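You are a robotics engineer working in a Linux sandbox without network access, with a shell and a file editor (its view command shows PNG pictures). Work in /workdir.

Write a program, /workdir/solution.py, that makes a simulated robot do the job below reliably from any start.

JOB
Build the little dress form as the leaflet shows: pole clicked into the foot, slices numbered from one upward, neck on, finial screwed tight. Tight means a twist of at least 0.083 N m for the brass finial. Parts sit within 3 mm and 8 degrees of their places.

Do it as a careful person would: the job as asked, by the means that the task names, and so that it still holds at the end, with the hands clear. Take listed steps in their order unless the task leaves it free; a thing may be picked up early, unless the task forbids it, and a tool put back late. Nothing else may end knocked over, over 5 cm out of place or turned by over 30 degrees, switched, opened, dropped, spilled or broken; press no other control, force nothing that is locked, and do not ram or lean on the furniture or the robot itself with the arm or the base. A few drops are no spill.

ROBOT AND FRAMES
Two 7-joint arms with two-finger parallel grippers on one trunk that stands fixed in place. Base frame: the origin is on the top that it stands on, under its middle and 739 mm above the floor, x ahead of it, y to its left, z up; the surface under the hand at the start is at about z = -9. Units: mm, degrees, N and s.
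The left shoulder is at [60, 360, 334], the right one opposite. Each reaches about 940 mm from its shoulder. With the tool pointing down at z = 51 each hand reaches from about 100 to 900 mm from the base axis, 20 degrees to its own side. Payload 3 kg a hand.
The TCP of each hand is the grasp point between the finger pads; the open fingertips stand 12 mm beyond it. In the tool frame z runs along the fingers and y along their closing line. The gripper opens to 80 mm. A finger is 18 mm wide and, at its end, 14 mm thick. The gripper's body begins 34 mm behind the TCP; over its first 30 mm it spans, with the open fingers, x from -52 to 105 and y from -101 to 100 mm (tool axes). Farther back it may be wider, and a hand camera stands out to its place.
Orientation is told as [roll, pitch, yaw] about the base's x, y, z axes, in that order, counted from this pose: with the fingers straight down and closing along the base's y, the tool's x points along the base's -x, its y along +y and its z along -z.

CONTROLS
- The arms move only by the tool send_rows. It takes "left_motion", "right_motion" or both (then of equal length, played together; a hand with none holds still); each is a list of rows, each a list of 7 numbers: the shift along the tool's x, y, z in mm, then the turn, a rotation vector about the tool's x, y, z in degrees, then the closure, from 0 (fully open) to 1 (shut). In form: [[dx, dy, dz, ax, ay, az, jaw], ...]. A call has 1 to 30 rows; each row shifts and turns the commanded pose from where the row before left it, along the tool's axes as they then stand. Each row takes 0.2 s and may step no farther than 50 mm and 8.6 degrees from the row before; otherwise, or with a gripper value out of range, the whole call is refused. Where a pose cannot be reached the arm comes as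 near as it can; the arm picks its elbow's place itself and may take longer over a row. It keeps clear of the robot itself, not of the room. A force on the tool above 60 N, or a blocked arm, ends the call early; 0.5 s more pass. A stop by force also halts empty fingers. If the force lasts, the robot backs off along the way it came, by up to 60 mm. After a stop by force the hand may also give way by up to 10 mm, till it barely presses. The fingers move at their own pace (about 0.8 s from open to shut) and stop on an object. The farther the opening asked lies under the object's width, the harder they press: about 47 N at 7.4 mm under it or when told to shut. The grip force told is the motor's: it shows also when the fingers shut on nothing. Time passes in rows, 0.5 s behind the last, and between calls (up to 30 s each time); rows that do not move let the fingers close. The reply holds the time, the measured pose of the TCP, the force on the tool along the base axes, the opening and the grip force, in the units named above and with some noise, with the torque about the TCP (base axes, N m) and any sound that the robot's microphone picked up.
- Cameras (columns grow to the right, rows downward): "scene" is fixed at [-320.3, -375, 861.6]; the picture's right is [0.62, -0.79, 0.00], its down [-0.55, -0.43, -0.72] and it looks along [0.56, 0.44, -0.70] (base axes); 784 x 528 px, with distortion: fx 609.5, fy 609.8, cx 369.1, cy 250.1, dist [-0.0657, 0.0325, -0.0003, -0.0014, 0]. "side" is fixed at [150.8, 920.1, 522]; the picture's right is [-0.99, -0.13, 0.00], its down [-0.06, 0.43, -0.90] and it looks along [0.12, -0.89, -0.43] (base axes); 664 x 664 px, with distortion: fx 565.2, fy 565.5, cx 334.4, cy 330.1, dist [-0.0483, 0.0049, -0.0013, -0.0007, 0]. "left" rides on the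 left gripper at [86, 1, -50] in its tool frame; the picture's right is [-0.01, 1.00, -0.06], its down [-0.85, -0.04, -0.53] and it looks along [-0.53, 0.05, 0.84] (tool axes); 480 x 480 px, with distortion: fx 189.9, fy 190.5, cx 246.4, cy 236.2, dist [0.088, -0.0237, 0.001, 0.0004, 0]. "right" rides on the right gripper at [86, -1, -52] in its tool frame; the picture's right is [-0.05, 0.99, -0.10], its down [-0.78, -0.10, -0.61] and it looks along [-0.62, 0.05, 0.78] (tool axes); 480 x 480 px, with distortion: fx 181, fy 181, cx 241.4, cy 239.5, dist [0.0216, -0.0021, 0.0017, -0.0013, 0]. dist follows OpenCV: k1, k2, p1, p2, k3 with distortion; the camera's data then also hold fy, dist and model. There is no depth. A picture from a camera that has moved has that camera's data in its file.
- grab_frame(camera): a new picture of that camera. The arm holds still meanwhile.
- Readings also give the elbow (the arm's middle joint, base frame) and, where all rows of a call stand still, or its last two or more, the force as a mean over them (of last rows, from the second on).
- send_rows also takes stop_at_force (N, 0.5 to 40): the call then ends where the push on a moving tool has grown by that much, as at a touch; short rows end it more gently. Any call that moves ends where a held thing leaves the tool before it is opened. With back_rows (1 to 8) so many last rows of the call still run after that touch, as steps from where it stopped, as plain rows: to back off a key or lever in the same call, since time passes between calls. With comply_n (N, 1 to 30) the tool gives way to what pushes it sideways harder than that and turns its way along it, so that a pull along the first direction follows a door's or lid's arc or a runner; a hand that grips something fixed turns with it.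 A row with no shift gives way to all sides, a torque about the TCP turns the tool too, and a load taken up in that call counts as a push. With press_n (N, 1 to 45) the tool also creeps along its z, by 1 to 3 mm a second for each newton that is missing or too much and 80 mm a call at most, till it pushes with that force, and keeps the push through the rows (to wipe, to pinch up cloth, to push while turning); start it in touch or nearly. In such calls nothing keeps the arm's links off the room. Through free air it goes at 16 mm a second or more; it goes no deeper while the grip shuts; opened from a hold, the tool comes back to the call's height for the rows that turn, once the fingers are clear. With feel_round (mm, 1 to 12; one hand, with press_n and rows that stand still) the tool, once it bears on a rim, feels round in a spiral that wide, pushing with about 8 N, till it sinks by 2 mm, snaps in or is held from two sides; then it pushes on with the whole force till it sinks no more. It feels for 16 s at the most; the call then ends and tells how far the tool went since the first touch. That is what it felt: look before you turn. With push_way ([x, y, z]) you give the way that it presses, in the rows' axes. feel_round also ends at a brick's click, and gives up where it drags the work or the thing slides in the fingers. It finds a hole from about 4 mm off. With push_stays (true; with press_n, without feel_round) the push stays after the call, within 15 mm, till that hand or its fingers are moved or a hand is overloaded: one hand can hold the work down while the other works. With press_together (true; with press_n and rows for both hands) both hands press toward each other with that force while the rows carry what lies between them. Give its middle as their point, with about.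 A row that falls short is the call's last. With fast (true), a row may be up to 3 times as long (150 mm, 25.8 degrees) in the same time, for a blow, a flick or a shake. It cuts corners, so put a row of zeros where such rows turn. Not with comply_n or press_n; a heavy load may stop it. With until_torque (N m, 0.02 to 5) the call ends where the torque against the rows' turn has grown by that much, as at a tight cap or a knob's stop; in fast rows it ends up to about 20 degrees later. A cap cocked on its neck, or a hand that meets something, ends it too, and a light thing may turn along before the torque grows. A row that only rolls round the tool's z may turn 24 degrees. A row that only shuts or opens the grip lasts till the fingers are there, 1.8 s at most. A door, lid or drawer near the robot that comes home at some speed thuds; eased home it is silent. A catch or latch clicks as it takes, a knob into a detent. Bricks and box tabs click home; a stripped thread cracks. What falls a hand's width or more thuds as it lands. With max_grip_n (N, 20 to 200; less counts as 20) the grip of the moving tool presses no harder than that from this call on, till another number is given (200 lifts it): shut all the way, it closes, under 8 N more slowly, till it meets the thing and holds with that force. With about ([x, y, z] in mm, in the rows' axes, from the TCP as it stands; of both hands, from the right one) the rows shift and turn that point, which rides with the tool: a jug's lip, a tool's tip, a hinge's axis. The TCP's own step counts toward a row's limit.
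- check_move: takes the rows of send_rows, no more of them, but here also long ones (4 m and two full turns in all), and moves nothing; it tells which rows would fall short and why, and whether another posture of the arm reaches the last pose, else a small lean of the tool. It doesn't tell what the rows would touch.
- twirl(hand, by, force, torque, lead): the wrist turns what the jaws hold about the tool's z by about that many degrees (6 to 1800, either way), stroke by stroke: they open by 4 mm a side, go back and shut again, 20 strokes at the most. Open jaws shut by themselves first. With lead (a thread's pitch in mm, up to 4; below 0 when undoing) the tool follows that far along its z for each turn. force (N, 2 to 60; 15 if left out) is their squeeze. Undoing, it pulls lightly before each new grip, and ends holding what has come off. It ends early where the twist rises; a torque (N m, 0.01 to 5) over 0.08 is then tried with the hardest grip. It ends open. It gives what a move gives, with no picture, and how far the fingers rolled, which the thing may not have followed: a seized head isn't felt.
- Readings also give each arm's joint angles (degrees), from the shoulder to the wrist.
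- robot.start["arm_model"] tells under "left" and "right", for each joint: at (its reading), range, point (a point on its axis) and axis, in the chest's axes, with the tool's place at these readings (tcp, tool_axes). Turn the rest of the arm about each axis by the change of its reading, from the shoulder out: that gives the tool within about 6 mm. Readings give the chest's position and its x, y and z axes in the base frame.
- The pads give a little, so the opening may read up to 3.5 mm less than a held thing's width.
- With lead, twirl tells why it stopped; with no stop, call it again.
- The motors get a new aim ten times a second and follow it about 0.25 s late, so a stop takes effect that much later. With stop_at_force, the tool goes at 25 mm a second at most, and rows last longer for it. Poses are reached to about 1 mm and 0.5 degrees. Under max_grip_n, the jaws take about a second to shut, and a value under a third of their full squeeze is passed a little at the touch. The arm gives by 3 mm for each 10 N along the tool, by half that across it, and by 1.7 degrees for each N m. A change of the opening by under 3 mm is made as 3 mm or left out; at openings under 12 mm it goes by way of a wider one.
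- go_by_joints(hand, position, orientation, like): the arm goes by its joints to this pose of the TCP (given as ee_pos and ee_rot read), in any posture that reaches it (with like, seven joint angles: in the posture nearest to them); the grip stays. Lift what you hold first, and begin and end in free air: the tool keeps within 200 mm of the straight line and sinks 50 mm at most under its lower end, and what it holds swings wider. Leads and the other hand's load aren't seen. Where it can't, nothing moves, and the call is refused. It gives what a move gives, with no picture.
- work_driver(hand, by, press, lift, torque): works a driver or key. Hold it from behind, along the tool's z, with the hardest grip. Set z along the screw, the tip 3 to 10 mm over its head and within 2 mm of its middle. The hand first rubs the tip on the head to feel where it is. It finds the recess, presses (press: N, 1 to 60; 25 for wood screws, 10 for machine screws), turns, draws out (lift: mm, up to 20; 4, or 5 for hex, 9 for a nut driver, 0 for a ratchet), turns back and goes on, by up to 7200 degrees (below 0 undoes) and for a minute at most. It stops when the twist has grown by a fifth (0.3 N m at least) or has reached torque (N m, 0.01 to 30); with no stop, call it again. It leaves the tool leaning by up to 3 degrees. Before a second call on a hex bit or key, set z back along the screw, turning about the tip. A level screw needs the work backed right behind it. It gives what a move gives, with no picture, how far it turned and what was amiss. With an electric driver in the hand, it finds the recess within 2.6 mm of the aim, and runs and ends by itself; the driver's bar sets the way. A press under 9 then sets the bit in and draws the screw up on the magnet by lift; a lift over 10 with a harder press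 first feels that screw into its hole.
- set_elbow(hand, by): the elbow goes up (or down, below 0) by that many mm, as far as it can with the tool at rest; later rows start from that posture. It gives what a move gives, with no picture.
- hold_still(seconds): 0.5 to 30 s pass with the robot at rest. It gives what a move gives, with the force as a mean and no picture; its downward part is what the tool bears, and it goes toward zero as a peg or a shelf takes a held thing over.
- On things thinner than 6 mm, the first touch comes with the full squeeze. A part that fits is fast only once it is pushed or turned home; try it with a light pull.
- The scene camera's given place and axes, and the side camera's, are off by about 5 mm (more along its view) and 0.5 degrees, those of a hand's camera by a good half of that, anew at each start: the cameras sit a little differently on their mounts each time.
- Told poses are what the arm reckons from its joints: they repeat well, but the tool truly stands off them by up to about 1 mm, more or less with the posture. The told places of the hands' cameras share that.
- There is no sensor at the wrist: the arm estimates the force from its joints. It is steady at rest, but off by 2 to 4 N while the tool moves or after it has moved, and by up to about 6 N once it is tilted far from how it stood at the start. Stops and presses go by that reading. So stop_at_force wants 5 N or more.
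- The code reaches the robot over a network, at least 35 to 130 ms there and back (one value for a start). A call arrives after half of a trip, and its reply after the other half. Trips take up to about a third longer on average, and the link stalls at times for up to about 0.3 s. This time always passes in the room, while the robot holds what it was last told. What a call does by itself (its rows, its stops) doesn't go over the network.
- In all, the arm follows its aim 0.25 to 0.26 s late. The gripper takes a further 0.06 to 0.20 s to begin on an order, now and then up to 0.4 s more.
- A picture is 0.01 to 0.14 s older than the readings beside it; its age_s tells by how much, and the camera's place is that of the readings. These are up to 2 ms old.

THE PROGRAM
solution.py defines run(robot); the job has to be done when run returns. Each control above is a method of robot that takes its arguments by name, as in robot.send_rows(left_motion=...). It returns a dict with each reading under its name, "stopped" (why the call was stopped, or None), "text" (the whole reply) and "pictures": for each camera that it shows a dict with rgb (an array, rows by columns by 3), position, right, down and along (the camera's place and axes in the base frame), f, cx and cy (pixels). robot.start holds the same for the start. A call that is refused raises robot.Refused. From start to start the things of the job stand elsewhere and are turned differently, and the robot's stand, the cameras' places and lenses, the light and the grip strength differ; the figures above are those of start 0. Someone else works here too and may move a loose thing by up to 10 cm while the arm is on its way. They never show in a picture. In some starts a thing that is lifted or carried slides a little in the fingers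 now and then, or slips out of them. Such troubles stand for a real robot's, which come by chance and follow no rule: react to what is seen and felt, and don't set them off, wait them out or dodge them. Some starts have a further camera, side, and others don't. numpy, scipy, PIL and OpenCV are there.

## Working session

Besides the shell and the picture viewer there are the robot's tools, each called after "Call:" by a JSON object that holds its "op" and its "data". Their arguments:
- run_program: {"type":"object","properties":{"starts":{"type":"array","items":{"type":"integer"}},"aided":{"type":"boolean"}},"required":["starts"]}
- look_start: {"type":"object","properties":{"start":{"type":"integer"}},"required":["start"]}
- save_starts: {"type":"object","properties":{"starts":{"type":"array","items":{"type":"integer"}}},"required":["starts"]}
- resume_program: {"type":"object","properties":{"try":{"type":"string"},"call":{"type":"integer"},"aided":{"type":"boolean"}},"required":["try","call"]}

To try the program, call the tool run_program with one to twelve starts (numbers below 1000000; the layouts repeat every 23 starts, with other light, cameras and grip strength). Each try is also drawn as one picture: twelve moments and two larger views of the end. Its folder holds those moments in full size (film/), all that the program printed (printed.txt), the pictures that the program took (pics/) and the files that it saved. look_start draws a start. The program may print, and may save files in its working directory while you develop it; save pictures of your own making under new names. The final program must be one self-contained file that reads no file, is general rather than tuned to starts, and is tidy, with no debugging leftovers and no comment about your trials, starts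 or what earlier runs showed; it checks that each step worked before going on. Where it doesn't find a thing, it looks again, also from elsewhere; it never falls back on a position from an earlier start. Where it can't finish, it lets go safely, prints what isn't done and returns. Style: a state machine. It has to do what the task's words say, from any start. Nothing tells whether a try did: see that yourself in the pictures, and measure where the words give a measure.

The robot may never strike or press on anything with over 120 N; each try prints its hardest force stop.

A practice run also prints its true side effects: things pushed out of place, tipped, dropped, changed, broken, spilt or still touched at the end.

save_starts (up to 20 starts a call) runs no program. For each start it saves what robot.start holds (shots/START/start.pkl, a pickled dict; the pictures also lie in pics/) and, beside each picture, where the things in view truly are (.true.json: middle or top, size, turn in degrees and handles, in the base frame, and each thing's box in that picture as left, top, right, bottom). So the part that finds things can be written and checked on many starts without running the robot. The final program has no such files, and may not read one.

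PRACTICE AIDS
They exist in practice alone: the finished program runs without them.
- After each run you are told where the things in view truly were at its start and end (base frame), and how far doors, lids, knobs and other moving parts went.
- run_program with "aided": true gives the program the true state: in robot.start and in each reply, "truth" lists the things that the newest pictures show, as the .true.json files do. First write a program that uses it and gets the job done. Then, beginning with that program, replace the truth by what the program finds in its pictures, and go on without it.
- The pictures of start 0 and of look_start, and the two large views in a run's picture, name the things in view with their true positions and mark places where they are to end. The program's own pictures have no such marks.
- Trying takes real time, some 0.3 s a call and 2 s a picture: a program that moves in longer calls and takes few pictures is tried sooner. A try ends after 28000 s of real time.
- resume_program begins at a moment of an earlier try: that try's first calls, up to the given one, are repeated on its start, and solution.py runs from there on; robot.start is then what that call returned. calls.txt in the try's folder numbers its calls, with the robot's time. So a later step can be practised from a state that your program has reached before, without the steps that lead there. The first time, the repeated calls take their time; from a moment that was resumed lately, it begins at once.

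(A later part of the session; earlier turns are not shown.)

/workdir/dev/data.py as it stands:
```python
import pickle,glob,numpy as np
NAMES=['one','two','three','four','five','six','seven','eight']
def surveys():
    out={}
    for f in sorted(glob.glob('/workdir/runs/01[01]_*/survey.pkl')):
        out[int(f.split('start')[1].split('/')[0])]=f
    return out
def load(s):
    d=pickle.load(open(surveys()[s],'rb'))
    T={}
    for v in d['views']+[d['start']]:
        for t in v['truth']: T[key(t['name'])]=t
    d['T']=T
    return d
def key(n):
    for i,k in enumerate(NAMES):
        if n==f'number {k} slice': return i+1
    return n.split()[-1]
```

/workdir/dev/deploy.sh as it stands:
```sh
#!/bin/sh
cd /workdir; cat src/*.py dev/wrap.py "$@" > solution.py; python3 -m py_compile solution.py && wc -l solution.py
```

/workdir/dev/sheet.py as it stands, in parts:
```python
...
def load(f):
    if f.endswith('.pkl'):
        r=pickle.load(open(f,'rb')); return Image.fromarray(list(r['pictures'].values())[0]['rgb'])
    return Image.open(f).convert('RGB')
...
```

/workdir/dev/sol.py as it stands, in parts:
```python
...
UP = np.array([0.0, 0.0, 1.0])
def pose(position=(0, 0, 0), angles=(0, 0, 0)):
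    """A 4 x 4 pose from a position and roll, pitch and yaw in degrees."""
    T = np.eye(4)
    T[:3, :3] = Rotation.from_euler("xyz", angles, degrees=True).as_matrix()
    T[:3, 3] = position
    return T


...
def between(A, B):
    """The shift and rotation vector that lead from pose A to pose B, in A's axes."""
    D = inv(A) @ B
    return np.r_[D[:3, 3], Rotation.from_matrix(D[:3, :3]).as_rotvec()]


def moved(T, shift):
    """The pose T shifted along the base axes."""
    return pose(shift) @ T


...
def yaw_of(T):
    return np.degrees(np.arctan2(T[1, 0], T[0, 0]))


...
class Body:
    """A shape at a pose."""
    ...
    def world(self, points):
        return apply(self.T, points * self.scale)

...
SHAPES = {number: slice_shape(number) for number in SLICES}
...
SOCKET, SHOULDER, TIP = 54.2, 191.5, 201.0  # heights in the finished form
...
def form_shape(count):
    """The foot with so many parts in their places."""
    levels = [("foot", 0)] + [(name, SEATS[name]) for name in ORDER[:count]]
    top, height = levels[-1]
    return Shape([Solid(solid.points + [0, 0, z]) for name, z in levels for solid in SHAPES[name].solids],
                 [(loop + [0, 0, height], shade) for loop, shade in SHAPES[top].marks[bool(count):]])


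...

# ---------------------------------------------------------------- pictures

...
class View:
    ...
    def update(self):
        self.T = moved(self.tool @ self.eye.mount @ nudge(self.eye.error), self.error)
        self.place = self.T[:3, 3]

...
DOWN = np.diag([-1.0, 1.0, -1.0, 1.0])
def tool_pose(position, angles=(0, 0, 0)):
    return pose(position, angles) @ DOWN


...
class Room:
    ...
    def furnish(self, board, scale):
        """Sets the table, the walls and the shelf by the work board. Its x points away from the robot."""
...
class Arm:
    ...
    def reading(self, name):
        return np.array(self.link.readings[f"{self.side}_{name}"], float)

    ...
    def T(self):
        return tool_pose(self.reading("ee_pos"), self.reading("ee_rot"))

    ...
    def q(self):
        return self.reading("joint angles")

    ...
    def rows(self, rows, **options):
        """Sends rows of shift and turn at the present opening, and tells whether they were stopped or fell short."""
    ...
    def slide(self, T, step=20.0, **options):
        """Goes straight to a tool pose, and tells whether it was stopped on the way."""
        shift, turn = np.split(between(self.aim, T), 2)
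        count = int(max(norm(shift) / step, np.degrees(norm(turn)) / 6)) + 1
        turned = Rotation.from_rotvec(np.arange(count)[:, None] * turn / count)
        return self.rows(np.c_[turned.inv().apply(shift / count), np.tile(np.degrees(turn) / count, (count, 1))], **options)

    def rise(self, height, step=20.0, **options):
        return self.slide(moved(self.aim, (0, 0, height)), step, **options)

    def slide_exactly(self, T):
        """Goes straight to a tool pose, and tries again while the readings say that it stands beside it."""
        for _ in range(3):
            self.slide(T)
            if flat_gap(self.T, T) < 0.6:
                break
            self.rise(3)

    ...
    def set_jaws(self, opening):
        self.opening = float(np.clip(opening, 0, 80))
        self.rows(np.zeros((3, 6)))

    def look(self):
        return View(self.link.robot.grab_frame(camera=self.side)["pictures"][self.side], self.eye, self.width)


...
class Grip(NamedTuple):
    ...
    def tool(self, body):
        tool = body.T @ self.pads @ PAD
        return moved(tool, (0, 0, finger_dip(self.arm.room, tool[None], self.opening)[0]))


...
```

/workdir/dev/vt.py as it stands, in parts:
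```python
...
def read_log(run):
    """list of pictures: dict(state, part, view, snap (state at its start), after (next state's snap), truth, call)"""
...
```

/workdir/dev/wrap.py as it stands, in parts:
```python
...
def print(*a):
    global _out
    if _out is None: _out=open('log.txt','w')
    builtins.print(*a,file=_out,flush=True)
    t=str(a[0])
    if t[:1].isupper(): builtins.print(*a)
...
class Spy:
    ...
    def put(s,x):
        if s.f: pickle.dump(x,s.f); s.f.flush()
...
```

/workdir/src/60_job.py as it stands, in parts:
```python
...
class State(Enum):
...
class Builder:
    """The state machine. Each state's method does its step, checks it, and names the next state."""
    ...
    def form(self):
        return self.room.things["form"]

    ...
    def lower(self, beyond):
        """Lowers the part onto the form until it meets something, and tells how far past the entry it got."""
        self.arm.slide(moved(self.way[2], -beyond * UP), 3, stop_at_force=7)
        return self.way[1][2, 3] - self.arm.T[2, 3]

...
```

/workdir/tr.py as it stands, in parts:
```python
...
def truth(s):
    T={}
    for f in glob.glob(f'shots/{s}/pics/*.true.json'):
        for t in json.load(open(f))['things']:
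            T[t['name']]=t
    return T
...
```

View /workdir/start0/pics/000_scene.png

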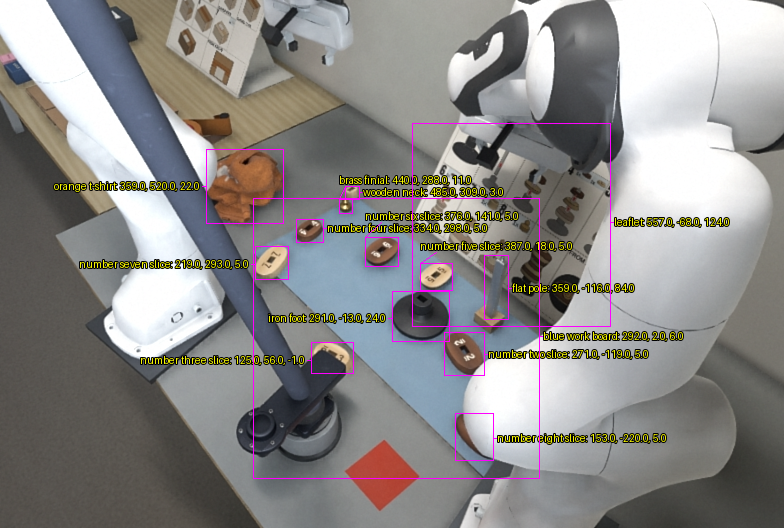

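```bash
cd /workdir && cat > dev/calls.py <<'E'
def calls_of(run):
    f=open(f'/workdir/runs/{run}/log.pkl','rb'); out=[None]
    while True:
        try: name,kw,r=pickle.load(f)
        except Exception: break
        if name=='start': out[0]=(name,kw,r,None); continue
        if name=='state': st=(kw,r); continue
        out.append((name,kw,r,st))
    return out
def show_calls(run,a,b):
    C=calls_of(run)
    for i in range(a,min(b+1,len(C))):
        name,kw,r,st=C[i]; s=st[1]['arm'] if 'hand' not in kw else kw['hand']
        for k in kw:
            if k.endswith('_motion'): s=k[:-7]
        if isinstance(r,str): print(i,name,'REFUSED',r[:80]); continue
        if name=='grab_frame': print(i,st[0],'pic',kw); continue
        m=kw.get(s+'_motion'); o={k:v for k,v in kw.items() if not k.endswith('_motion') and k not in('like','position','orientation','hand')}
        print(i,st[0],name[:6],s[0],(len(m),np.sum(m,0)[:6].round(1).tolist(),round(m[-1][6],2)) if m else '',o or '',r[s+'_ee_pos'],r[s+'_ee_rot'],'F',r[s+'_wrist_force'],'Tz',r[s+'_wrist_torque'][2],'w',r[s+'_width'],(r['stopped'] or '')[:30],r.get('heard',''),'t',r['clock'])
E
echo "exec(open('/workdir/dev/calls.py').read())" >> dev/vt.py
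./py <<'E'
show_calls('019_start2',87,95)
show_calls('019_start2',120,128)
P=read_log('019_start2')
for i in (0,3,6,7,22,23,28,33):
    print(i,P[i]['state'],P[i]['truth'].get(3,{}).get('centre'),P[i]['truth'].get(3,{}).get('yaw'))
E
```

```text
87 inspect pic {'camera': 'right'}
88 fetch send_r r (3, [0.0, 0.0, 0.0, 0.0, 0.0, 0.0], 0.2)  [395.5, -51.8, 232.2] [0.0, 0.0, 180.0] F [0.9, -0.2, -1.6] Tz 0.04 w 65.8   t 148.4
89 fetch go_by_ r   [307.1, 16.7, 184.9] [0.0, 0.1, 92.2] F [1.0, -0.9, -1.0] Tz 0.09 w 65.8   t 151.8
90 fetch go_by_ r   [245.1, 47.3, 74.4] [0.2, -0.1, 92.1] F [0.4, -0.9, -0.2] Tz 0.16 w 65.8   t 153.2
91 fetch pic {'camera': 'right'}
92 fetch send_r r (2, [-0.4, -0.2, 30.1, -0.1, 0.2, -0.1], 0.2)  [245.9, 48.1, 45.0] [0.3, 0.3, 92.1] F [-0.7, -0.5, -0.3] Tz 0.05 w 65.8   t 154.5
93 fetch send_r r (7, [-0.1, -0.1, 32.0, 0.0, 0.0, 0.0], 0.2) {'stop_at_force': 7} [246.3, 47.7, 26.3] [0.1, 0.2, 92.1] F [-0.5, -1.0, 0.3] Tz 0.04 w 65.8 stopped in row 6 (right hand):  t 156.4
94 recover send_r r (3, [0.0, 0.0, 0.0, 0.0, 0.0, 0.0], 0.0)  [245.9, 47.7, 26.4] [0.2, 0.2, 92.1] F [0.2, -1.0, 0.1] Tz -0.01 w 79.8   t 157.8
95 recover send_r r (3, [0.1, 0.1, -40.0, 0.0, 0.0, -0.0], 0.0)  [245.5, 47.5, 65.5] [0.2, 0.2, 92.1] F [0.0, 0.2, -0.8] Tz 0.06 w 79.8   t 159.1
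120 survey pic {'camera': 'right'}
121 fetch send_r r (3, [0.0, 0.0, 0.0, 0.0, 0.0, 0.0], 0.2)  [309.1, -98.4, 287.3] [-0.1, 18.8, -178.9] F [-0.2, 0.4, -1.0] Tz 0.1 w 63.8   t 211.3
122 fetch go_by_ r   [299.3, 16.8, 74.8] [-0.1, 9.0, 88.3] F [-1.4, -0.6, -0.7] Tz 0.07 w 63.8   t 214.3
123 fetch pic {'camera': 'right'}
124 fetch send_r r (2, [-0.7, -0.0, 29.9, -0.0, 0.1, -0.2], 0.2)  [298.2, 12.2, 45.0] [-0.1, 9.1, 88.4] F [-0.1, -0.6, 0.2] Tz 0.03 w 63.8   t 215.6
125 fetch send_r r (7, [-5.1, -0.0, 31.6, -0.0, -0.0, 0.0], 0.2) {'stop_at_force': 7} [298.9, 12.3, 13.0] [-0.1, 9.1, 88.4] F [0.3, -0.9, 0.3] Tz 0.13 w 63.8   t 217.7
126 fetch send_r r (3, [0.0, 0.0, 0.0, 0.0, 0.0, 0.0], 1.0)  [299.0, 12.7, 14.0] [-0.1, 9.0, 88.8] F [-0.7, -2.5, 3.5] Tz 0.11 w 47.4   t 219.2
127 fetch send_r r (4, [5.1, 0.0, -31.6, -0.0, -0.0, 0.0], 1.0)  [298.6, 11.9, 45.3] [-0.1, 9.0, 88.8] F [-0.2, -0.3, -1.5] Tz 0.0 w 47.4   t 220.7
128 fetch send_r r (2, [-0.0, 0.0, -30.0, -0.0, -0.0, 0.0], 1.0)  [298.9, 17.2, 75.3] [-0.1, 9.0, 88.8] F [-0.9, -0.9, -1.6] Tz -0.03 w 47.4   t 221.7
0 survey [245.0, 48.0, 7.0] -88.0
3 survey [245.0, 48.0, 7.0] -88.0
6 survey [245.0, 48.0, 7.0] -88.0
7 survey [245.0, 48.0, 7.0] -88.0
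22 fetch [245.0, 48.0, 7.0] -88.0
23 survey [299.0, 11.0, 7.0] -91.0
28 survey [299.0, 11.0, 7.0] -91.0
33 fetch [299.0, 11.0, 7.0] -91.0
```

```bash
cd /workdir && ls runs/019_start0 runs/019_start0/film | head -40; cat runs/019_start0/printed.txt; grep -n -E "thud|lowered|seat|twist" runs/019_start0/log.txt | cut -c1-120; ./py <<'E'
show_calls('019_start0',296,330)
E
```

```text
runs/019_start0:
calls.txt
film
film.png
log.pkl
log.txt
pics
printed.txt
solution.py

runs/019_start0/film:
00_0s.png
01_41s.png
02_74s.png
03_108s.png
04_135s.png
05_200s.png
06_251s.png
07_352s.png
08_493s.png
09_850s.png
10_996s.png
11_1129s.png
PLUG: the pole did not enter the foot
FETCH: slice 1 is not in the fingers as it should be
THREAD: slice 1 did not go over the pole
THREAD: slice 1 did not go over the pole
THREAD: slice 6 did not go over the pole
THREAD: slice 7 did not go over the pole
INSPECT: the finial is not in its place
SURVEY: the finial is not in sight
SURVEY: the finial is not in sight
SURVEY: the finial is not in sight
SURVEY: the finial is not in sight
SURVEY: the finial is not in sight
SURVEY: the finial is not in sight
Not done: the finial
21:   lowered 0.4 F [ 1.4 -0.3  0.4] off [-0.31 -0.47]
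31:   lowered 18.4 F [-0.1 -0.6  0.7] off [-0.28 -0.28]
35:   seat [-0.08 -0.27  1.04 -0.    0.    0.  ]
52:   lowered 10.1 F [-0.3 -1.3 -0.4] off [ 0.6  -0.17]
63:   lowered 10.1 F [ 1.1 -2.   0.6] off [0.36 0.46]
82:   lowered 40.0 F [0.7 1.  1.4] off [0.14 0.3 ]
83:   ! 101 send_rows ['heard: thud']
87:   seat [ 0.54  0.09  1.29 -0.    0.01  0.01]
101:   lowered 39.8 F [ 1.4 -1.9  1.3] off [0.   0.24]
105:   seat [-0.99 -0.25  2.07 -0.    0.01 -0.  ]
119:   lowered 39.7 F [ 0.2 -0.9  0.8] off [-0.5  -0.09]
123:   seat [ 0.18  0.01  0.59 -0.   -0.01 -0.05]
137:   lowered 38.2 F [ 1.4 -0.2 -0.4] off [ 0.07 -0.22]
141:   seat [-0.07 -0.22 -0.68 -0.   -0.01  0.01]
155:   lowered 39.5 F [ 1.2 -1.2  0.5] off [ 0.04 -0.38]
159:   seat [-0.28 -0.75  0.02  0.01 -0.01  0.01]
174:   lowered 9.9 F [-0.5 -0.8  0.2] off [ 0.74 -0.11]
184:   lowered 40.2 F [1.2 0.9 1.1] off [0.08 0.08]
188:   seat [ 0.17 -0.09  1.5   0.   -0.01 -0.04]
203:   lowered 10.2 F [-0.1 -1.3 -1. ] off [-0.2  -0.26]
213:   lowered 39.3 F [-3.7 -1.1  2.4] off [-0.01  0.09]
217:   seat [-1.74 -0.54  2.08  0.01 -0.    0.04]
231:   lowered 36.8 F [ 1.  -0.8 -0.6] off [-0.14  0.46]
235:   seat [ 0.31 -0.03  0.39 -0.01  0.01 -0.  ]
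247:   lowered 26.7 F [-0.5  0.2  3.5] off [ 0.39 -0.6 ]
250:   seat [ 0.06  0.11 -0.74  0.    0.01 -0.01]
271:   lowered 1.9 F [-1.1 -1.7  1.6] off [-0.15 -0.11]
277:   twist -0.03 0.1
282:   twist -0.13 0.43
285:   seat [-0.14 -0.19 -1.26  0.   -0.    0.  ]
296 fetch send_r r (2, [-0.0, -0.0, -30.0, -0.0, -0.0, 0.0], 1.0)  [341.8, 266.2, 72.2] [0.0, -0.2, 89.4] F [0.5, 1.1, -1.1] Tz -0.09 w 25.5   t 424.4
297 fetch pic {'camera': 'right'}
298 line_up go_by_ r   [304.7, 24.2, 223.7] [-0.2, 0.5, 70.6] F [-1.8, -0.4, 0.7] Tz 0.03 w 25.5   t 426.9
299 line_up pic {'camera': 'right'}
300 line_up send_r r (2, [37.2, 0.4, 2.2, 0.0, -0.0, -0.8], 1.0)  [292.1, -10.4, 221.5] [-0.3, 0.4, 71.2] F [-1.3, 0.8, 0.7] Tz -0.1 w 25.5   t 428.2
301 line_up send_r r (1, [-0.1, 0.0, 8.0, 0.0, 0.0, -0.0], 1.0)  [292.1, -10.2, 213.6] [-0.3, 0.4, 71.2] F [-0.9, 0.3, 1.2] Tz -0.14 w 25.5   t 429.0
302 screw send_r r (4, [-0.1, 0.0, 10.0, -0.0, 0.0, -0.0], 1.0) {'stop_at_force': 7} [291.9, -10.7, 207.9] [-0.2, 0.3, 71.2] F [-1.1, -1.7, 1.6] Tz -0.02 w 25.5 stopped in row 4 (right hand):  t 430.4
303 screw twirl r  {'by': 900, 'lead': 1.0} [291.7, -11.5, 205.7] [0.9, 0.8, 70.7] F [-0.1, -0.1, 0.3] Tz 0.0 w 40.9   t 493.3
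304 screw twirl r  {'by': 900, 'lead': 1.0} [292.1, -11.6, 203.5] [0.9, 0.6, 69.9] F [-0.7, -0.2, 1.1] Tz -0.03 w 40.9   t 558.4
305 screw twirl r  {'by': 900, 'lead': 1.0} [292.6, -11.6, 202.7] [1.5, -1.0, 126.5] F [-0.9, -0.4, -0.2] Tz -0.02 w 40.9   t 627.0
306 screw twirl r  {'by': 900, 'lead': 1.0} [293.0, -10.9, 202.0] [-0.1, -2.3, 163.7] F [-0.6, -0.7, 0.7] Tz 0.0 w 40.9 it turns too hard, or the stro  t 655.3
307 tighten send_r r (8, [0.0, 0.0, 0.0, 0.0, 0.0, -19.0], 0.49)  [292.9, -10.8, 201.7] [-1.0, -2.0, -177.1] F [-0.6, -1.2, 1.0] Tz -0.03 w 40.9   t 657.5
308 tighten send_r r (3, [0.0, 0.0, 0.0, 0.0, 0.0, 0.0], 1.0)  [292.9, -10.9, 201.7] [-1.0, -2.0, -177.1] F [-0.6, -1.4, 1.0] Tz 0.03 w 25.9   t 659.0
309 tighten send_r r (5, [0.0, 0.0, 0.0, 0.0, 0.0, 5.0], 1.0)  [293.5, -10.5, 201.7] [-1.1, -2.2, 178.0] F [-1.4, 1.6, 0.3] Tz 0.07 w 25.9   t 660.6
310 tighten send_r r (3, [0.0, 0.0, 0.0, 0.0, 0.0, 0.0], 0.5)  [292.8, -10.9, 201.6] [-0.3, -2.2, 177.9] F [-0.2, -0.3, 0.5] Tz -0.04 w 39.9   t 662.2
311 screw twirl r  {'by': 900, 'lead': 1.0} [301.1, -8.7, 202.7] [-0.6, 2.0, -51.5] F [-0.6, -0.7, 0.2] Tz -0.15 w 40.6   t 721.9
312 screw twirl r  {'by': 900, 'lead': 1.0} [301.4, -15.1, 202.1] [-1.2, -0.5, -143.5] F [-1.4, -1.6, 0.0] Tz 0.0 w 40.2 it turns too hard, or the stro  t 807.0
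313 tighten send_r r (8, [0.0, 0.0, 0.0, 0.0, 0.0, -19.0], 0.5)  [301.3, -15.2, 202.2] [-1.1, -0.1, -124.2] F [1.1, -1.2, 0.1] Tz -0.13 w 40.2   t 809.2
314 tighten send_r r (3, [0.0, 0.0, 0.0, 0.0, 0.0, 0.0], 1.0)  [301.3, -15.2, 202.0] [-1.1, -0.1, -124.7] F [0.6, -1.3, 0.4] Tz -0.09 w 25.5   t 810.5
315 tighten send_r r (5, [0.0, 0.0, 0.0, 0.0, 0.0, 5.0], 1.0)  [301.1, -15.2, 202.0] [-1.1, -0.1, -128.6] F [0.1, -1.2, 0.9] Tz 0.3 w 25.5   t 812.1
316 tighten send_r r (3, [0.0, 0.0, 0.0, 0.0, 0.0, 0.0], 0.51)  [301.1, -15.2, 202.0] [-1.1, -0.1, -129.6] F [-0.2, -1.1, 0.8] Tz -0.03 w 39.5   t 813.5
317 tighten send_r r (27, [-7.4, -0.4, -47.7, -0.7, 2.3, 159.3], 0.51)  [292.0, -9.6, 250.9] [-0.4, 0.4, 70.9] F [-0.7, -0.3, -0.1] Tz -0.06 w 39.5   t 819.5
318 inspect pic {'camera': 'right'}
319 recover send_r r (3, [0.0, 0.0, 0.0, 0.0, 0.0, 0.0], 0.33)  [292.0, -9.6, 250.8] [-0.4, 0.4, 71.1] F [-0.7, -0.3, -0.1] Tz -0.07 w 53.5   t 821.0
320 recover send_r r (3, [0.4, -0.2, -40.0, -0.0, -0.0, 0.0], 0.33)  [291.8, -10.2, 290.9] [-0.4, 0.4, 71.1] F [-0.3, -0.7, 0.0] Tz 0.05 w 53.5   t 822.2
321 survey go_by_ r   [480.0, -350.6, 449.9] [0.0, 0.0, -0.2] F [-1.3, -0.5, 0.5] Tz -0.1 w 53.5   t 823.9
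322 survey send_r l (3, [0.0, 0.0, 0.0, 0.0, 0.0, 0.0], 0.0)  [480.2, 350.2, 450.2] [0.0, 0.0, 0.0] F [0.8, 0.4, 0.8] Tz -0.04 w 80.1   t 826.7
323 survey go_by_ l   [401.7, 345.2, 273.2] [0.1, -1.8, 57.0] F [1.7, -0.3, 0.5] Tz 0.09 w 80.1   t 828.9
324 survey pic {'camera': 'left'}
325 survey go_by_ l   [372.7, 50.7, 271.3] [0.2, 22.4, 1.7] F [0.9, 1.2, -0.8] Tz 0.09 w 80.1   t 830.9
326 survey pic {'camera': 'left'}
327 survey go_by_ l   [363.2, 328.7, 266.0] [0.0, -23.5, -93.8] F [1.8, -2.4, 0.3] Tz -0.14 w 80.1   t 835.3
328 survey pic {'camera': 'left'}
329 survey go_by_ l   [350.6, 16.6, 265.5] [0.2, 34.8, -70.5] F [1.2, 3.6, -0.1] Tz 0.15 w 80.1   t 838.7
330 survey pic {'camera': 'left'}
```

```bash
cd /workdir && cat > dev/mkresume.py <<'E'
# ./py RUN CALL STATE < dev/mkresume.py  -> dev/res.py
import base64
run,call,state=sys.argv[1],int(sys.argv[2]),sys.argv[3]
C=calls_of(run); st=dict(C[0][2]); st['pictures']={k:{a:b for a,b in p.items() if a!='rgb'} for k,p in st['pictures'].items()}; st.pop('truth',None)
name,snap=C[call+1][3]; rd={}
for c in C[1:call+1]:
    if not isinstance(c[2],str) and c[0]!='grab_frame': rd={k:v for k,v in c[2].items() if k not in('pictures','truth')}
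print('snapshot of',name,'count',snap['count'],'first call of it:',min(i for i in range(1,len(C)) if C[i][3][1] is snap))
open('/workdir/dev/res.py','w').write(f'''
import base64
_ST,_SNAP,_RD=pickle.loads(base64.b64decode({base64.b64encode(pickle.dumps((st,snap,rd)))!r}))
def restore(robot):
    spy=Spy(robot); spy.start=_ST; spy.n={call}; spy.put(('start',{{}},{{**_ST,'pictures':{{k:{{**p,'rgb':cv2.imencode('.png',np.zeros((2,2,3),'u1'))[1]}} for k,p in _ST['pictures'].items()}}}}))
    b=Builder(spy); s=_SNAP; b.link.readings.update(_RD); b.count=s['count']; b.surveys=s['surveys']; b.way=s['way']
    b.room.furnish(s['board'],s['scale'])
    b.room.things={{k:Body(k,form_shape(b.count) if k=='form' else SHAPES[k],T,sc) for k,(T,sc) in s['things'].items() if not isinstance(k,tuple)}}
    for a,e,c,(aim,o) in zip(b.arms,s['eyes'],s['casts'],s['aims']): a.eye.error,a.eye.cast,a.aim,a.opening=e,c,aim,o
    b.arm=b.arms[s['arm']=='right']
    if s['held']: b.arm.held=Body(s['held'][0],SHAPES[s['held'][0]],s['held'][1],s['scale'])
    return b
def run(robot):
    try: restore(robot).run(State.{state})
    except Exception: print(traceback.format_exc())
''')
E
./py 019_start0 301 SCREW < dev/mkresume.py
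cat > dev/exp.py <<'E'
def run(robot):
  try:
    b=restore(robot); arm=b.arm; spy=b.link.robot
    def st(tag): print('  ',tag,arm.reading('ee_pos'),arm.reading('ee_rot'),'F',arm.reading('wrist_force'),'T',arm.reading('wrist_torque'),'w',arm.width,'q7',arm.q[6])
    def tr():
        arm.look(); print('   truth',[(spy.truth[k]['centre'],spy.truth[k]['yaw'],spy.truth[k]['tilt'],spy.truth[k].get('foot_top_z')) for k in('finial','foot') if k in spy.truth])
    print('   range',arm.chain.low[6],arm.chain.high[6])
    b.lower(3); st('on'); tr()
    centre=arm.held.T; arm.held=None; form=b.form; total=0
    seat=form.world(SHOULDER*UP)
    for k in range(18):
        q0=arm.q[6]; arm.rise(-3); st('pressed')
        sign=np.sign(arm.chain.axes[6]@arm.chain.tool[:3,2])
        ahead=(arm.chain.high[6]-q0 if sign>0 else q0-arm.chain.low[6])-20
        row=between(np.eye(4),centre@pose(angles=(0,0,-8))@inv(centre)); row[3:]=np.degrees(row[3:])
        stopped=arm.rows([row]*int(min(ahead,240)/8),until_torque=0.15); total+=abs(arm.q[6]-q0)
        st(f'turned {total:.0f} stopped {stopped}')
        if stopped:
            for _ in range(3): b.link.call('hold_still',seconds=1.5); st('still')
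            for _ in range(3):
                arm.rows([row/4]); b.link.call('hold_still',seconds=1.5); st('+2')
            tight=arm.reading('wrist_torque')[2]>0.22
        arm.slide(moved(arm.aim,(arm.T[2,3]-arm.aim[2,3])*UP))
        arm.set_jaws(arm.width+12); st('open')
        if stopped:
            for _ in range(2): b.link.call('hold_still',seconds=1.5); st('still')
            if tight: tr(); break
        back=(arm.q[6]-arm.chain.low[6] if sign>0 else arm.chain.high[6]-arm.q[6])-40
        arm.rows([[0,0,0,0,0,-20]]*int(back/20))
        arm.slide_exactly(tool_pose(seat+14.5*UP,(0,0,yaw_of(arm.aim@DOWN)))); st('back'); tr()
        arm.set_jaws(0); centre=DOWN
  except Exception: print(traceback.format_exc())
E
sed -i 's/    def run(self):\n        state = State.SURVEY//' src/60_job.py
dev/deploy.sh dev/res.py dev/exp.py
```

```text
snapshot of screw count 10 first call of it: 302
1786 solution.py
```

Call:
{"op": "resume_program", "data": {"try": "019_start0", "call": 301, "aided": true}}

```text
start 0: the program ran to its end; ended at 800 s after 228 calls; force stops 0; side effects: none; picture: runs/020_start0/film.png
truly, at the start (base frame, mm): iron foot middle [291.0, -13.0, 24.0], turned -95.0 degrees; number one slice middle [263.0, -360.0, 2.0], turned 82.0 degrees; number two slice middle [271.0, -119.0, 5.0], turned -117.0 degrees; number three slice middle [125.0, 56.0, -1.0], turned 97.0 degrees; number four slice middle [334.0, 298.0, 5.0], turned -1.0 degrees; number five slice middle [387.0, 18.0, 5.0], turned -6.0 degrees; number six slice middle [376.0, 141.0, 5.0], turned 179.0 degrees; number seven slice middle [219.0, 293.0, 5.0], turned -166.0 degrees; number eight slice middle [153.0, -220.0, 5.0], turned 77.0 degrees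; wooden neck middle [485.0, 309.0, 3.0], turned -7.0 degrees; flat pole middle [359.0, -116.0, 84.0], turned 79.0 degrees; brass finial middle [440.0, 288.0, 11.0], turned -16.0 degrees; leaflet middle [557.0, -68.0, 124.0], turned -102.0 degrees; blue work board middle [292.0, 2.0, 6.0], turned -101.0 degrees; orange t-shirt middle [359.0, 520.0, 22.0], its own corners (two of the hem, then the upper outer ends) [[366.0, 484.0, -2.0], [374.0, 510.0, -7.0], [453.0, 560.0, -8.0], [254.0, 512.0, -7.0]], the middle of its top edge [349.0, 566.0, -7.0], 21% lying open
truly, at the end (base frame, mm): iron foot middle [292.0, -12.0, 24.0], turned -98.0 degrees; number one slice middle [292.0, -13.0, 59.0], turned 81.0 degrees; number two slice middle [292.0, -12.0, 74.0], turned -98.0 degrees; number three slice middle [292.0, -12.0, 89.0], turned -99.0 degrees; number four slice middle [292.0, -12.0, 103.0], turned 82.0 degrees; number five slice middle [293.0, -12.0, 118.0], turned 82.0 degrees; number six slice middle [292.0, -12.0, 133.0], turned -100.0 degrees; number seven slice middle [292.0, -13.0, 148.0], turned 82.0 degrees; number eight slice middle [292.0, -13.0, 163.0], turned 82.0 degrees; wooden neck middle [292.0, -13.0, 179.0], turned -98.0 degrees; flat pole middle [292.0, -12.0, 114.0], turned 82.0 degrees; brass finial middle [292.0, -12.0, 203.0], turned 161.0 degrees; blue work board middle [292.0, 3.0, 6.0], turned -101.0 degrees; leaflet middle [557.0, -68.0, 124.0], turned -102.0 degrees
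```

```bash
cd /workdir && grep -v -E "pressed|back" runs/020_start0/log.txt | sed -E 's/ +/ /g' | cut -c1-150
```

```text
 range -209.0 119.0
 ! 302 send_rows ['stopped in row 4 (right hand): the force on the tool changed by as much as was asked; the ']
 lowered 1.7 F [-0.9 -1. -1.4] off [-0.15 -0.31]
 on [291.9 -10.9 208.1] [-0.3 0.4 71.2] F [-0.9 -1. -1.4] T [0. 0.03 0.02] w 25.5 q7 -13.7
 truth [([292.0, -12.0, 209.0], 13.0, 0, [195.0, 223.0]), ([292.0, -13.0, 24.0], -95.0, 0, [-3.0, 51.0])]
 turned 108 stopped False [293.1 -12.7 207.8] [ -0.2 0.3 -40.6] F [-2.8 -3. 5.6] T [-0.06 0.02 -0.05] w 25.5 q7 94.1
 open [292.9 -12.9 207.7] [ -0.2 0.3 -40.6] F [-0.5 -0.3 1. ] T [ 0.09 -0.02 -0.04] w 37.8 q7 94.2
 truth [([292.0, -12.0, 209.0], -99.0, 0, [195.0, 223.0]), ([292.0, -12.0, 24.0], -95.0, 0, [-3.0, 51.0])]
 turned 344 stopped False [291.6 -11.2 203.4] [ -0.1 -0.2 -20.8] F [-2.3 -2.1 6.2] T [ 0.26 -0.12 -0.06] w 25.2 q7 76.4
 open [292. -11.4 203.5] [ -0.3 0.1 -20.8] F [ 0.3 -0.5 -0.3] T [ 0.06 0. -0.1 ] w 37.4 q7 76.1
 truth [([292.0, -12.0, 208.0], 20.0, 0, [194.0, 222.0]), ([292.0, -12.0, 24.0], -95.0, 0, [-3.0, 51.0])]
 turned 579 stopped False [291.9 -11. 203. ] [ -0.1 -0.1 -20.6] F [-1.2 -2.5 5.5] T [ 0.11 -0.04 -0.02] w 25.9 q7 75.9
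 open [292. -11.3 203. ] [ -0.1 -0.1 -20.6] F [-0.1 -0.6 0.6] T [ 0.06 -0.08 -0.09] w 37.8 q7 75.8
 truth [([292.0, -11.0, 208.0], 141.0, 0, [194.0, 222.0]), ([292.0, -11.0, 24.0], -95.0, 0, [-3.0, 51.0])]
 turned 814 stopped False [292.7 -10.9 202.6] [ 0.2 0. -20.9] F [-0.4 -1. 5.2] T [ 0.2 -0.31 -0.02] w 25.5 q7 76.3
 open [292.6 -11.1 202.5] [ -0.2 0.2 -20.8] F [-0.7 -0.8 0.9] T [ 0.06 0. -0.09] w 37.4 q7 76.0
 truth [([292.0, -11.0, 207.0], -99.0, 0, [193.0, 221.0]), ([292.0, -11.0, 24.0], -95.0, 0, [-3.0, 51.0])]
 turned 1050 stopped False [292.6 -11.1 205.8] [ 0.2 0. -20.9] F [1.3 0.1 4. ] T [ 0.14 -0.15 0.01] w 25.2 q7 76.4
 open [292.2 -11.5 205.6] [ -0.2 0.3 -20.8] F [ 0.2 -0.6 0.6] T [0. 0.05 0.06] w 37.1 q7 76.1
 truth [([292.0, -11.0, 207.0], 20.0, 0, [193.0, 221.0]), ([292.0, -11.0, 24.0], -95.0, 0, [-3.0, 51.0])]
 ! 359 send_rows ['stopped in row 20 (right hand): the torque grew by the amount asked; the commanded pose is']
 turned 1197 stopped True [292.4 -10.6 206. ] [-0.2 -0.2 69. ] F [-1.3 0.5 1.4] T [-0.14 -0.16 -0.1 ] w 25.9 q7 -11.8
 still [292.4 -10.6 206. ] [-0.2 -0.2 69. ] F [-1.2 0.4 1.2] T [-0.13 -0.15 -0.1 ] w 25.9 q7 -11.8
 still [292.4 -10.6 206. ] [-0.2 -0.1 69. ] F [-1.1 0.4 1.1] T [-0.14 -0.15 -0.1 ] w 25.9 q7 -11.8
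 still [292.4 -10.6 206. ] [-0.2 -0.1 69. ] F [-1.1 0.4 1. ] T [-0.15 -0.15 -0.11] w 25.9 q7 -11.8
 +2 [292.4 -10.6 206. ] [-0.2 -0.2 66.7] F [-0.9 0.2 1.8] T [-0.17 -0.07 0.01] w 25.9 q7 -9.5
 +2 [292.4 -10.6 206. ] [-0.2 -0.2 64.8] F [-1.1 -0.1 1.5] T [-0.03 -0.06 -0.09] w 25.9 q7 -7.6
 +2 [292.4 -10.6 206. ] [-0.2 -0.2 62.8] F [-1.1 -0.4 1. ] T [-0.05 -0.11 -0.05] w 25.9 q7 -5.6
 open [292.4 -10.6 206. ] [-0.2 -0.2 62.8] F [-1.2 -0.2 0.9] T [-0.03 -0.09 -0.03] w 37.8 q7 -5.6
 still [292.4 -10.6 206. ] [-0.2 -0.2 62.8] F [-1.2 -0.2 1. ] T [-0.03 -0.12 -0.02] w 37.8 q7 -5.6
 still [292.4 -10.6 206. ] [-0.2 -0.2 62.8] F [-1.2 -0.2 1. ] T [-0.02 -0.11 -0.04] w 37.8 q7 -5.6
 truth [([292.0, -11.0, 206.0], -136.0, 0, [192.0, 220.0]), ([292.0, -11.0, 24.0], -95.0, 0, [-3.0, 51.0])]
 ! 378 send_rows ['stopped in row 7 (right hand): the torque grew by the amount asked; the commanded pose is ']
 turned 1240 stopped True [291. -10.9 202.9] [ -0.2 0. 177.8] F [-1.6 -1.1 1.4] T [ 0.03 -0.09 -0.01] w 24.8 q7 -118.8
 still [291.1 -11. 202.9] [ -0.2 0. 177.7] F [-1.7 -1. 0.9] T [ 0.03 -0.08 -0.01] w 24.8 q7 -118.8
 still [291.1 -11. 202.9] [ -0.2 0. 177.7] F [-1.6 -0.9 0.9] T [ 0.06 -0.11 0.02] w 24.8 q7 -118.8
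 still [291.1 -11. 202.9] [ -0.2 0. 177.7] F [-1.5 -1. 0.9] T [ 0.04 -0.1 0.01] w 24.8 q7 -118.8
 +2 [291.1 -10.9 202.9] [ -0.2 0. 175.7] F [-0.3 -0.6 0.3] T [-0.04 -0.03 -0.1 ] w 24.8 q7 -116.8
 +2 [291. -10.9 202.9] [ -0.2 0. 173.9] F [-0.1 -0.7 0.3] T [ 0.02 -0.04 -0.02] w 24.8 q7 -114.9
 +2 [291. -10.8 202.9] [ -0.2 0. 171.7] F [0.2 0.3 0.1] T [ 0.03 0.01 -0.04] w 24.8 q7 -112.7
 open [291. -10.9 202.9] [ -0.2 0. 171.7] F [0.2 0.1 0.1] T [ 0.05 0.02 -0.03] w 37.1 q7 -112.7
 still [291. -10.9 202.9] [ -0.2 0. 171.7] F [0.2 0.2 0.1] T [ 0.03 0.01 -0.05] w 37.1 q7 -112.7
 still [291. -10.9 202.9] [ -0.2 0. 171.7] F [0.2 0.2 0.1] T [ 0.03 0.01 -0.05] w 37.1 q7 -112.7
 truth [([293.0, -11.0, 206.0], 173.0, 0, [192.0, 220.0]), ([293.0, -11.0, 24.0], -95.0, 0, [-3.0, 51.0])]
 turned 1476 stopped False [293.2 -12.1 203. ] [ -0.1 0. -28.5] F [-0.1 -0.8 6.3] T [-0.24 -0.15 -0.12] w 24.8 q7 83.0
 open [292.3 -12. 204.1] [ 0. -0.2 -28.5] F [0.1 1.4 1.3] T [-0.05 -0.1 -0.08] w 36.8 q7 83.4
 truth [([292.0, -12.0, 206.0], 141.0, 0, [192.0, 220.0]), ([292.0, -12.0, 24.0], -94.0, 0, [-3.0, 51.0])]
 ! 405 send_rows ['stopped in row 12 (right hand): the torque grew by the amount asked; the commanded pose is']
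 turned 1554 stopped True [291.5 -11.1 202.8] [ 0. -0.3 130.2] F [-1.1 0.3 1.6] T [-0.1 -0.16 -0.15] w 24.8 q7 -73.0
 still [291.5 -11.1 202.8] [ -0.1 -0.3 130.1] F [-1.1 0.4 1.4] T [-0.05 -0.21 -0.08] w 24.8 q7 -72.9
 still [291.5 -11.1 202.8] [ -0.1 -0.3 130.1] F [-1.2 0.4 1.4] T [-0.02 -0.19 -0.09] w 24.8 q7 -72.9
 still [291.5 -11.1 202.8] [ -0.1 -0.3 130.1] F [-1.2 0.4 1.4] T [-0.05 -0.2 -0.08] w 24.8 q7 -72.9
 +2 [291.5 -11.1 202.8] [ -0.1 -0.3 128.1] F [-1.6 0.2 1.3] T [-0.01 -0.14 -0.12] w 24.8 q7 -70.9
 +2 [291.5 -11. 202.8] [ -0.1 -0.3 126.2] F [-0.8 0.4 1.3] T [-0.13 -0.08 -0.02] w 24.8 q7 -69.0
 +2 [291.5 -11. 202.8] [ -0.1 -0.3 124.2] F [0.1 0.5 1.5] T [-0.12 0.03 -0.06] w 24.8 q7 -67.1
 open [291.5 -11. 202.8] [ -0.1 -0.3 124.2] F [0. 0.5 1.6] T [-0.12 0.02 -0.06] w 37.1 q7 -67.1
 still [291.5 -11. 202.8] [ -0.1 -0.3 124.2] F [0. 0.5 1.6] T [-0.1 0.01 -0.05] w 37.1 q7 -67.1
 still [291.5 -11. 202.8] [ -0.1 -0.3 124.2] F [0. 0.5 1.6] T [-0.11 0.05 -0.06] w 37.1 q7 -67.1
 truth [([292.0, -12.0, 206.0], 53.0, 0, [192.0, 220.0]), ([292.0, -12.0, 24.0], -94.0, 0, [-3.0, 51.0])]
 ! 424 send_rows ['stopped in row 5 (right hand): the torque grew by the amount asked; the commanded pose is ']
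 turned 1590 stopped True [291.8 -11.5 203.5] [ -0.1 -0.2 -172.1] F [-1.8 -0.8 0.9] T [ 0.04 -0.2 0.07] w 25.5 q7 -130.0
 still [291.8 -11.5 203.5] [ -0.1 -0.2 -172.2] F [-1.7 -0.7 0.8] T [ 0.02 -0.21 0.04] w 25.5 q7 -130.0
 still [291.8 -11.5 203.5] [ -0.1 -0.1 -172.2] F [-1.7 -0.8 0.8] T [ 0.02 -0.22 0.06] w 25.5 q7 -130.0
 still [291.8 -11.5 203.5] [ -0.1 -0.1 -172.2] F [-1.7 -0.7 0.8] T [ 0.03 -0.22 0.07] w 25.5 q7 -130.0
 +2 [291.8 -11.5 203.5] [ -0.1 -0.2 -173.9] F [-1.6 0.2 0.8] T [-0.05 -0.12 -0.06] w 25.5 q7 -128.2
 +2 [291.8 -11.5 203.5] [ -0.1 -0.2 -175.8] F [-0.5 -0.2 0. ] T [ 0.06 -0.05 0.01] w 25.5 q7 -126.4
 +2 [291.8 -11.5 203.5] [ -0.1 -0.2 -177.8] F [-1.6 -0.3 0. ] T [ 0.07 -0.14 -0.02] w 25.5 q7 -124.5
 open [291.8 -11.5 203.4] [ -0.1 -0.2 -177.8] F [-1.7 0. 0. ] T [ 0.09 -0.17 -0.02] w 37.4 q7 -124.5
 still [291.8 -11.5 203.4] [ -0.1 -0.2 -177.8] F [-1.7 0. 0.1] T [ 0.07 -0.17 -0.01] w 37.4 q7 -124.5
 still [291.8 -11.5 203.4] [ -0.1 -0.2 -177.8] F [-1.6 0. 0. ] T [ 0.09 -0.15 -0.02] w 37.4 q7 -124.5
 truth [([292.0, -12.0, 206.0], 12.0, 0, [192.0, 220.0]), ([292.0, -12.0, 24.0], -94.0, 0, [-3.0, 51.0])]
 turned 1825 stopped False [292.7 -11.9 202.6] [ 0.2 -0.3 -17.9] F [ 3.3 -1.9 5.3] T [-0.03 0.1 -0.02] w 25.2 q7 72.1
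 open [291.6 -12.8 203.3] [ 0.2 -0.2 -18. ] F [ 1.6 -3. 3.7] T [0.06 0.14 0.01] w 37.1 q7 72.0
 truth [([292.0, -12.0, 206.0], 13.0, 0, [192.0, 220.0]), ([292.0, -12.0, 24.0], -93.0, 0, [-3.0, 51.0])]
 ! 453 send_rows ['stopped in row 3 (right hand): the torque grew by the amount asked; the commanded pose is ']
 turned 1844 stopped True [291.4 -11.8 203.1] [ 0.3 0.1 -157.2] F [-1.2 -1.2 2.1] T [ 0.08 -0.06 -0.02] w 25.5 q7 -144.0
 still [291.4 -11.7 203.1] [ 0.3 0.1 -157.2] F [-0.9 -1.4 1.6] T [ 0.1 -0.04 -0.01] w 25.5 q7 -143.9
 still [291.4 -11.7 203.1] [ 0.3 0.1 -157.2] F [-0.9 -1.3 1.6] T [ 0.1 -0.06 0. ] w 25.5 q7 -143.9
 still [291.4 -11.7 203.1] [ 0.3 0.1 -157.2] F [-0.8 -1.2 1.6] T [ 0.12 -0.06 0.02] w 25.5 q7 -143.9
 +2 [291.4 -11.7 203. ] [ 0.3 0.1 -159.2] F [-0.7 -1.1 0.9] T [-0.04 -0.04 -0.09] w 25.5 q7 -142.0
 +2 [291.3 -11.7 203. ] [ 0.3 0.1 -161.1] F [-0.2 -0.7 0.9] T [ 0.02 0.03 -0.02] w 25.5 q7 -140.1
 +2 [291.3 -11.7 203. ] [ 0.3 0.1 -163.1] F [-0.1 -1.1 -0.2] T [ 0.1 0.09 -0.02] w 25.5 q7 -138.2
 open [291.3 -11.7 203. ] [ 0.3 0.1 -163.1] F [ 0. -1.2 -0.2] T [ 0.09 0.09 -0.02] w 37.4 q7 -138.2
 still [291.3 -11.7 203. ] [ 0.3 0.1 -163.1] F [ 0. -1.2 -0.2] T [ 0.08 0.09 -0.02] w 37.4 q7 -138.2
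 still [291.3 -11.7 203. ] [ 0.3 0.1 -163.1] F [ 0. -1.2 -0.2] T [ 0.11 0.09 -0.01] w 37.4 q7 -138.2
 truth [([292.0, -12.0, 206.0], -12.0, 0, [191.0, 220.0]), ([292.0, -12.0, 24.0], -93.0, 0, [-3.0, 51.0])]
 turned 2080 stopped False [292.5 -11.8 202.3] [ -0.1 -0.1 -23.2] F [ 3. -2.2 5.6] T [-0.19 -0.07 -0.12] w 25.9 q7 77.3
 open [291.7 -12. 202.3] [ 0. -0.1 -23.2] F [-0.3 -0.2 0.9] T [-0.02 -0.01 -0.05] w 37.8 q7 77.3
 truth [([292.0, -12.0, 205.0], 109.0, 0, [191.0, 219.0]), ([292.0, -12.0, 24.0], -93.0, 0, [-3.0, 51.0])]
 turned 2314 stopped False [292. -11.7 202.5] [ 0. -0.3 -23. ] F [ 2.3 -1.7 6. ] T [-0.11 0.01 0. ] w 24.8 q7 76.7
 open [291.8 -12. 202.6] [ 0.1 -0.3 -23.5] F [-0.5 -0.2 1.5] T [ 0. -0.01 -0.04] w 36.8 q7 77.0
 truth [([292.0, -11.0, 204.0], -131.0, 0, [190.0, 218.0]), ([292.0, -11.0, 24.0], -93.0, 0, [-3.0, 51.0])]
 turned 2549 stopped False [292.2 -11.7 202.9] [ 0.1 -0.1 -23.1] F [ 0.9 -0.5 4. ] T [ 0.15 -0.23 -0.07] w 25.5 q7 76.6
 open [291.2 -12.4 202.6] [ 0.2 -0.2 -23.2] F [ 0.3 -1.3 0.5] T [ 0.17 0.05 -0.05] w 37.8 q7 76.6
 truth [([292.0, -12.0, 204.0], -11.0, 0, [190.0, 218.0]), ([292.0, -12.0, 24.0], -93.0, 0, [-3.0, 51.0])]
 ! 496 send_rows ['stopped in row 13 (right hand): the torque grew by the amount asked; the commanded pose is']
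 turned 2644 stopped True [291.6 -10.7 203.2] [ -0.1 -0.2 119.7] F [-1.9 0. -0.1] T [ 0.06 -0.16 -0.02] w 25.5 q7 -63.1
 still [291.6 -10.7 203.2] [ -0.1 -0.2 119.7] F [-1.8 0.1 -0.6] T [ 0.05 -0.16 -0.01] w 25.5 q7 -63.0
 still [291.6 -10.7 203.2] [ -0.1 -0.2 119.6] F [-1.7 0. -0.6] T [ 0.04 -0.15 -0.02] w 25.5 q7 -63.0
 still [291.6 -10.8 203.2] [ -0.1 -0.2 119.6] F [-1.7 -0.1 -0.7] T [ 0.04 -0.16 -0.01] w 25.5 q7 -63.0
 +2 [291.5 -10.7 203.2] [ -0.1 -0.2 117.7] F [-1.3 -0.6 -0.7] T [ 0.08 -0.16 -0.08] w 25.5 q7 -61.1
 +2 [291.5 -10.7 203.2] [ -0.1 -0.2 115.7] F [-1.9 -0.5 -0.5] T [ 0.06 -0.24 -0.13] w 25.5 q7 -59.1
 +2 [291.5 -10.6 203.2] [ -0.2 -0.2 113.9] F [-1.9 -0.3 -0.2] T [-0.01 -0.19 -0.08] w 25.5 q7 -57.3
 open [291.5 -10.6 203.2] [ -0.2 -0.2 113.9] F [-1.9 -0.5 -0.2] T [ 0.01 -0.18 -0.04] w 37.8 q7 -57.3
 still [291.6 -10.6 203.2] [ -0.2 -0.2 113.9] F [-2. -0.5 -0.2] T [ 0. -0.19 -0.05] w 37.8 q7 -57.3
 still [291.6 -10.6 203.2] [ -0.2 -0.2 113.9] F [-2. -0.5 -0.2] T [ 0.01 -0.2 -0.04] w 37.8 q7 -57.3
 truth [([292.0, -12.0, 203.0], -114.0, 0, [189.0, 217.0]), ([292.0, -12.0, 24.0], -93.0, 0, [-3.0, 51.0])]
 ! 515 send_rows ['stopped in row 12 (right hand): the torque grew by the amount asked; the commanded pose is']
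 turned 2725 stopped True [291.7 -11.5 203. ] [ -0.1 0.5 130.9] F [ 0.8 -3.1 1.4] T [-0.01 -0.02 -0.13] w 24.8 q7 -73.9
 still [291.7 -11.5 203. ] [ -0.1 0.4 130.9] F [ 0.9 -2.9 1.3] T [ 0. 0.02 -0.14] w 24.8 q7 -73.9
 still [291.7 -11.5 202.9] [ -0.1 0.4 130.9] F [ 0.7 -2.7 1.2] T [-0.01 -0.02 -0.13] w 24.8 q7 -74.0
 still [291.6 -11.4 202.7] [ -0.1 0.4 130.9] F [ 0.6 -2.5 1.1] T [ 0. -0.01 -0.16] w 24.8 q7 -74.0
 +2 [291.4 -11.3 202.7] [ -0.1 0.4 129.2] F [ 1.5 -2.3 0.4] T [ 0.03 0.06 -0.09] w 24.8 q7 -72.2
 +2 [291.6 -11.5 202.7] [ -0.1 0.4 127.1] F [-0.2 -0.6 0.4] T [ 0.02 -0.06 0.08] w 24.8 q7 -70.3
 +2 [291.5 -11.4 202.7] [ -0.1 0.4 125.4] F [ 0.7 -1.2 1.2] T [-0.1 0.01 0.27] w 24.8 q7 -68.7
 open [291.5 -11.4 202.7] [ -0.1 0.3 125.1] F [ 0.2 -0.7 1.2] T [-0.09 0.01 0.05] w 36.8 q7 -68.4
 still [291.5 -11.4 202.7] [ -0.1 0.3 125.1] F [ 0.2 -0.7 1.2] T [-0.08 -0.01 0.06] w 36.8 q7 -68.4
 still [291.5 -11.4 202.7] [ -0.1 0.3 125.1] F [ 0.2 -0.7 1.1] T [-0.1 0. 0.07] w 36.8 q7 -68.4
 truth [([292.0, -12.0, 203.0], 161.0, 0, [189.0, 217.0]), ([292.0, -12.0, 24.0], -98.0, 0, [-3.0, 51.0])]
```

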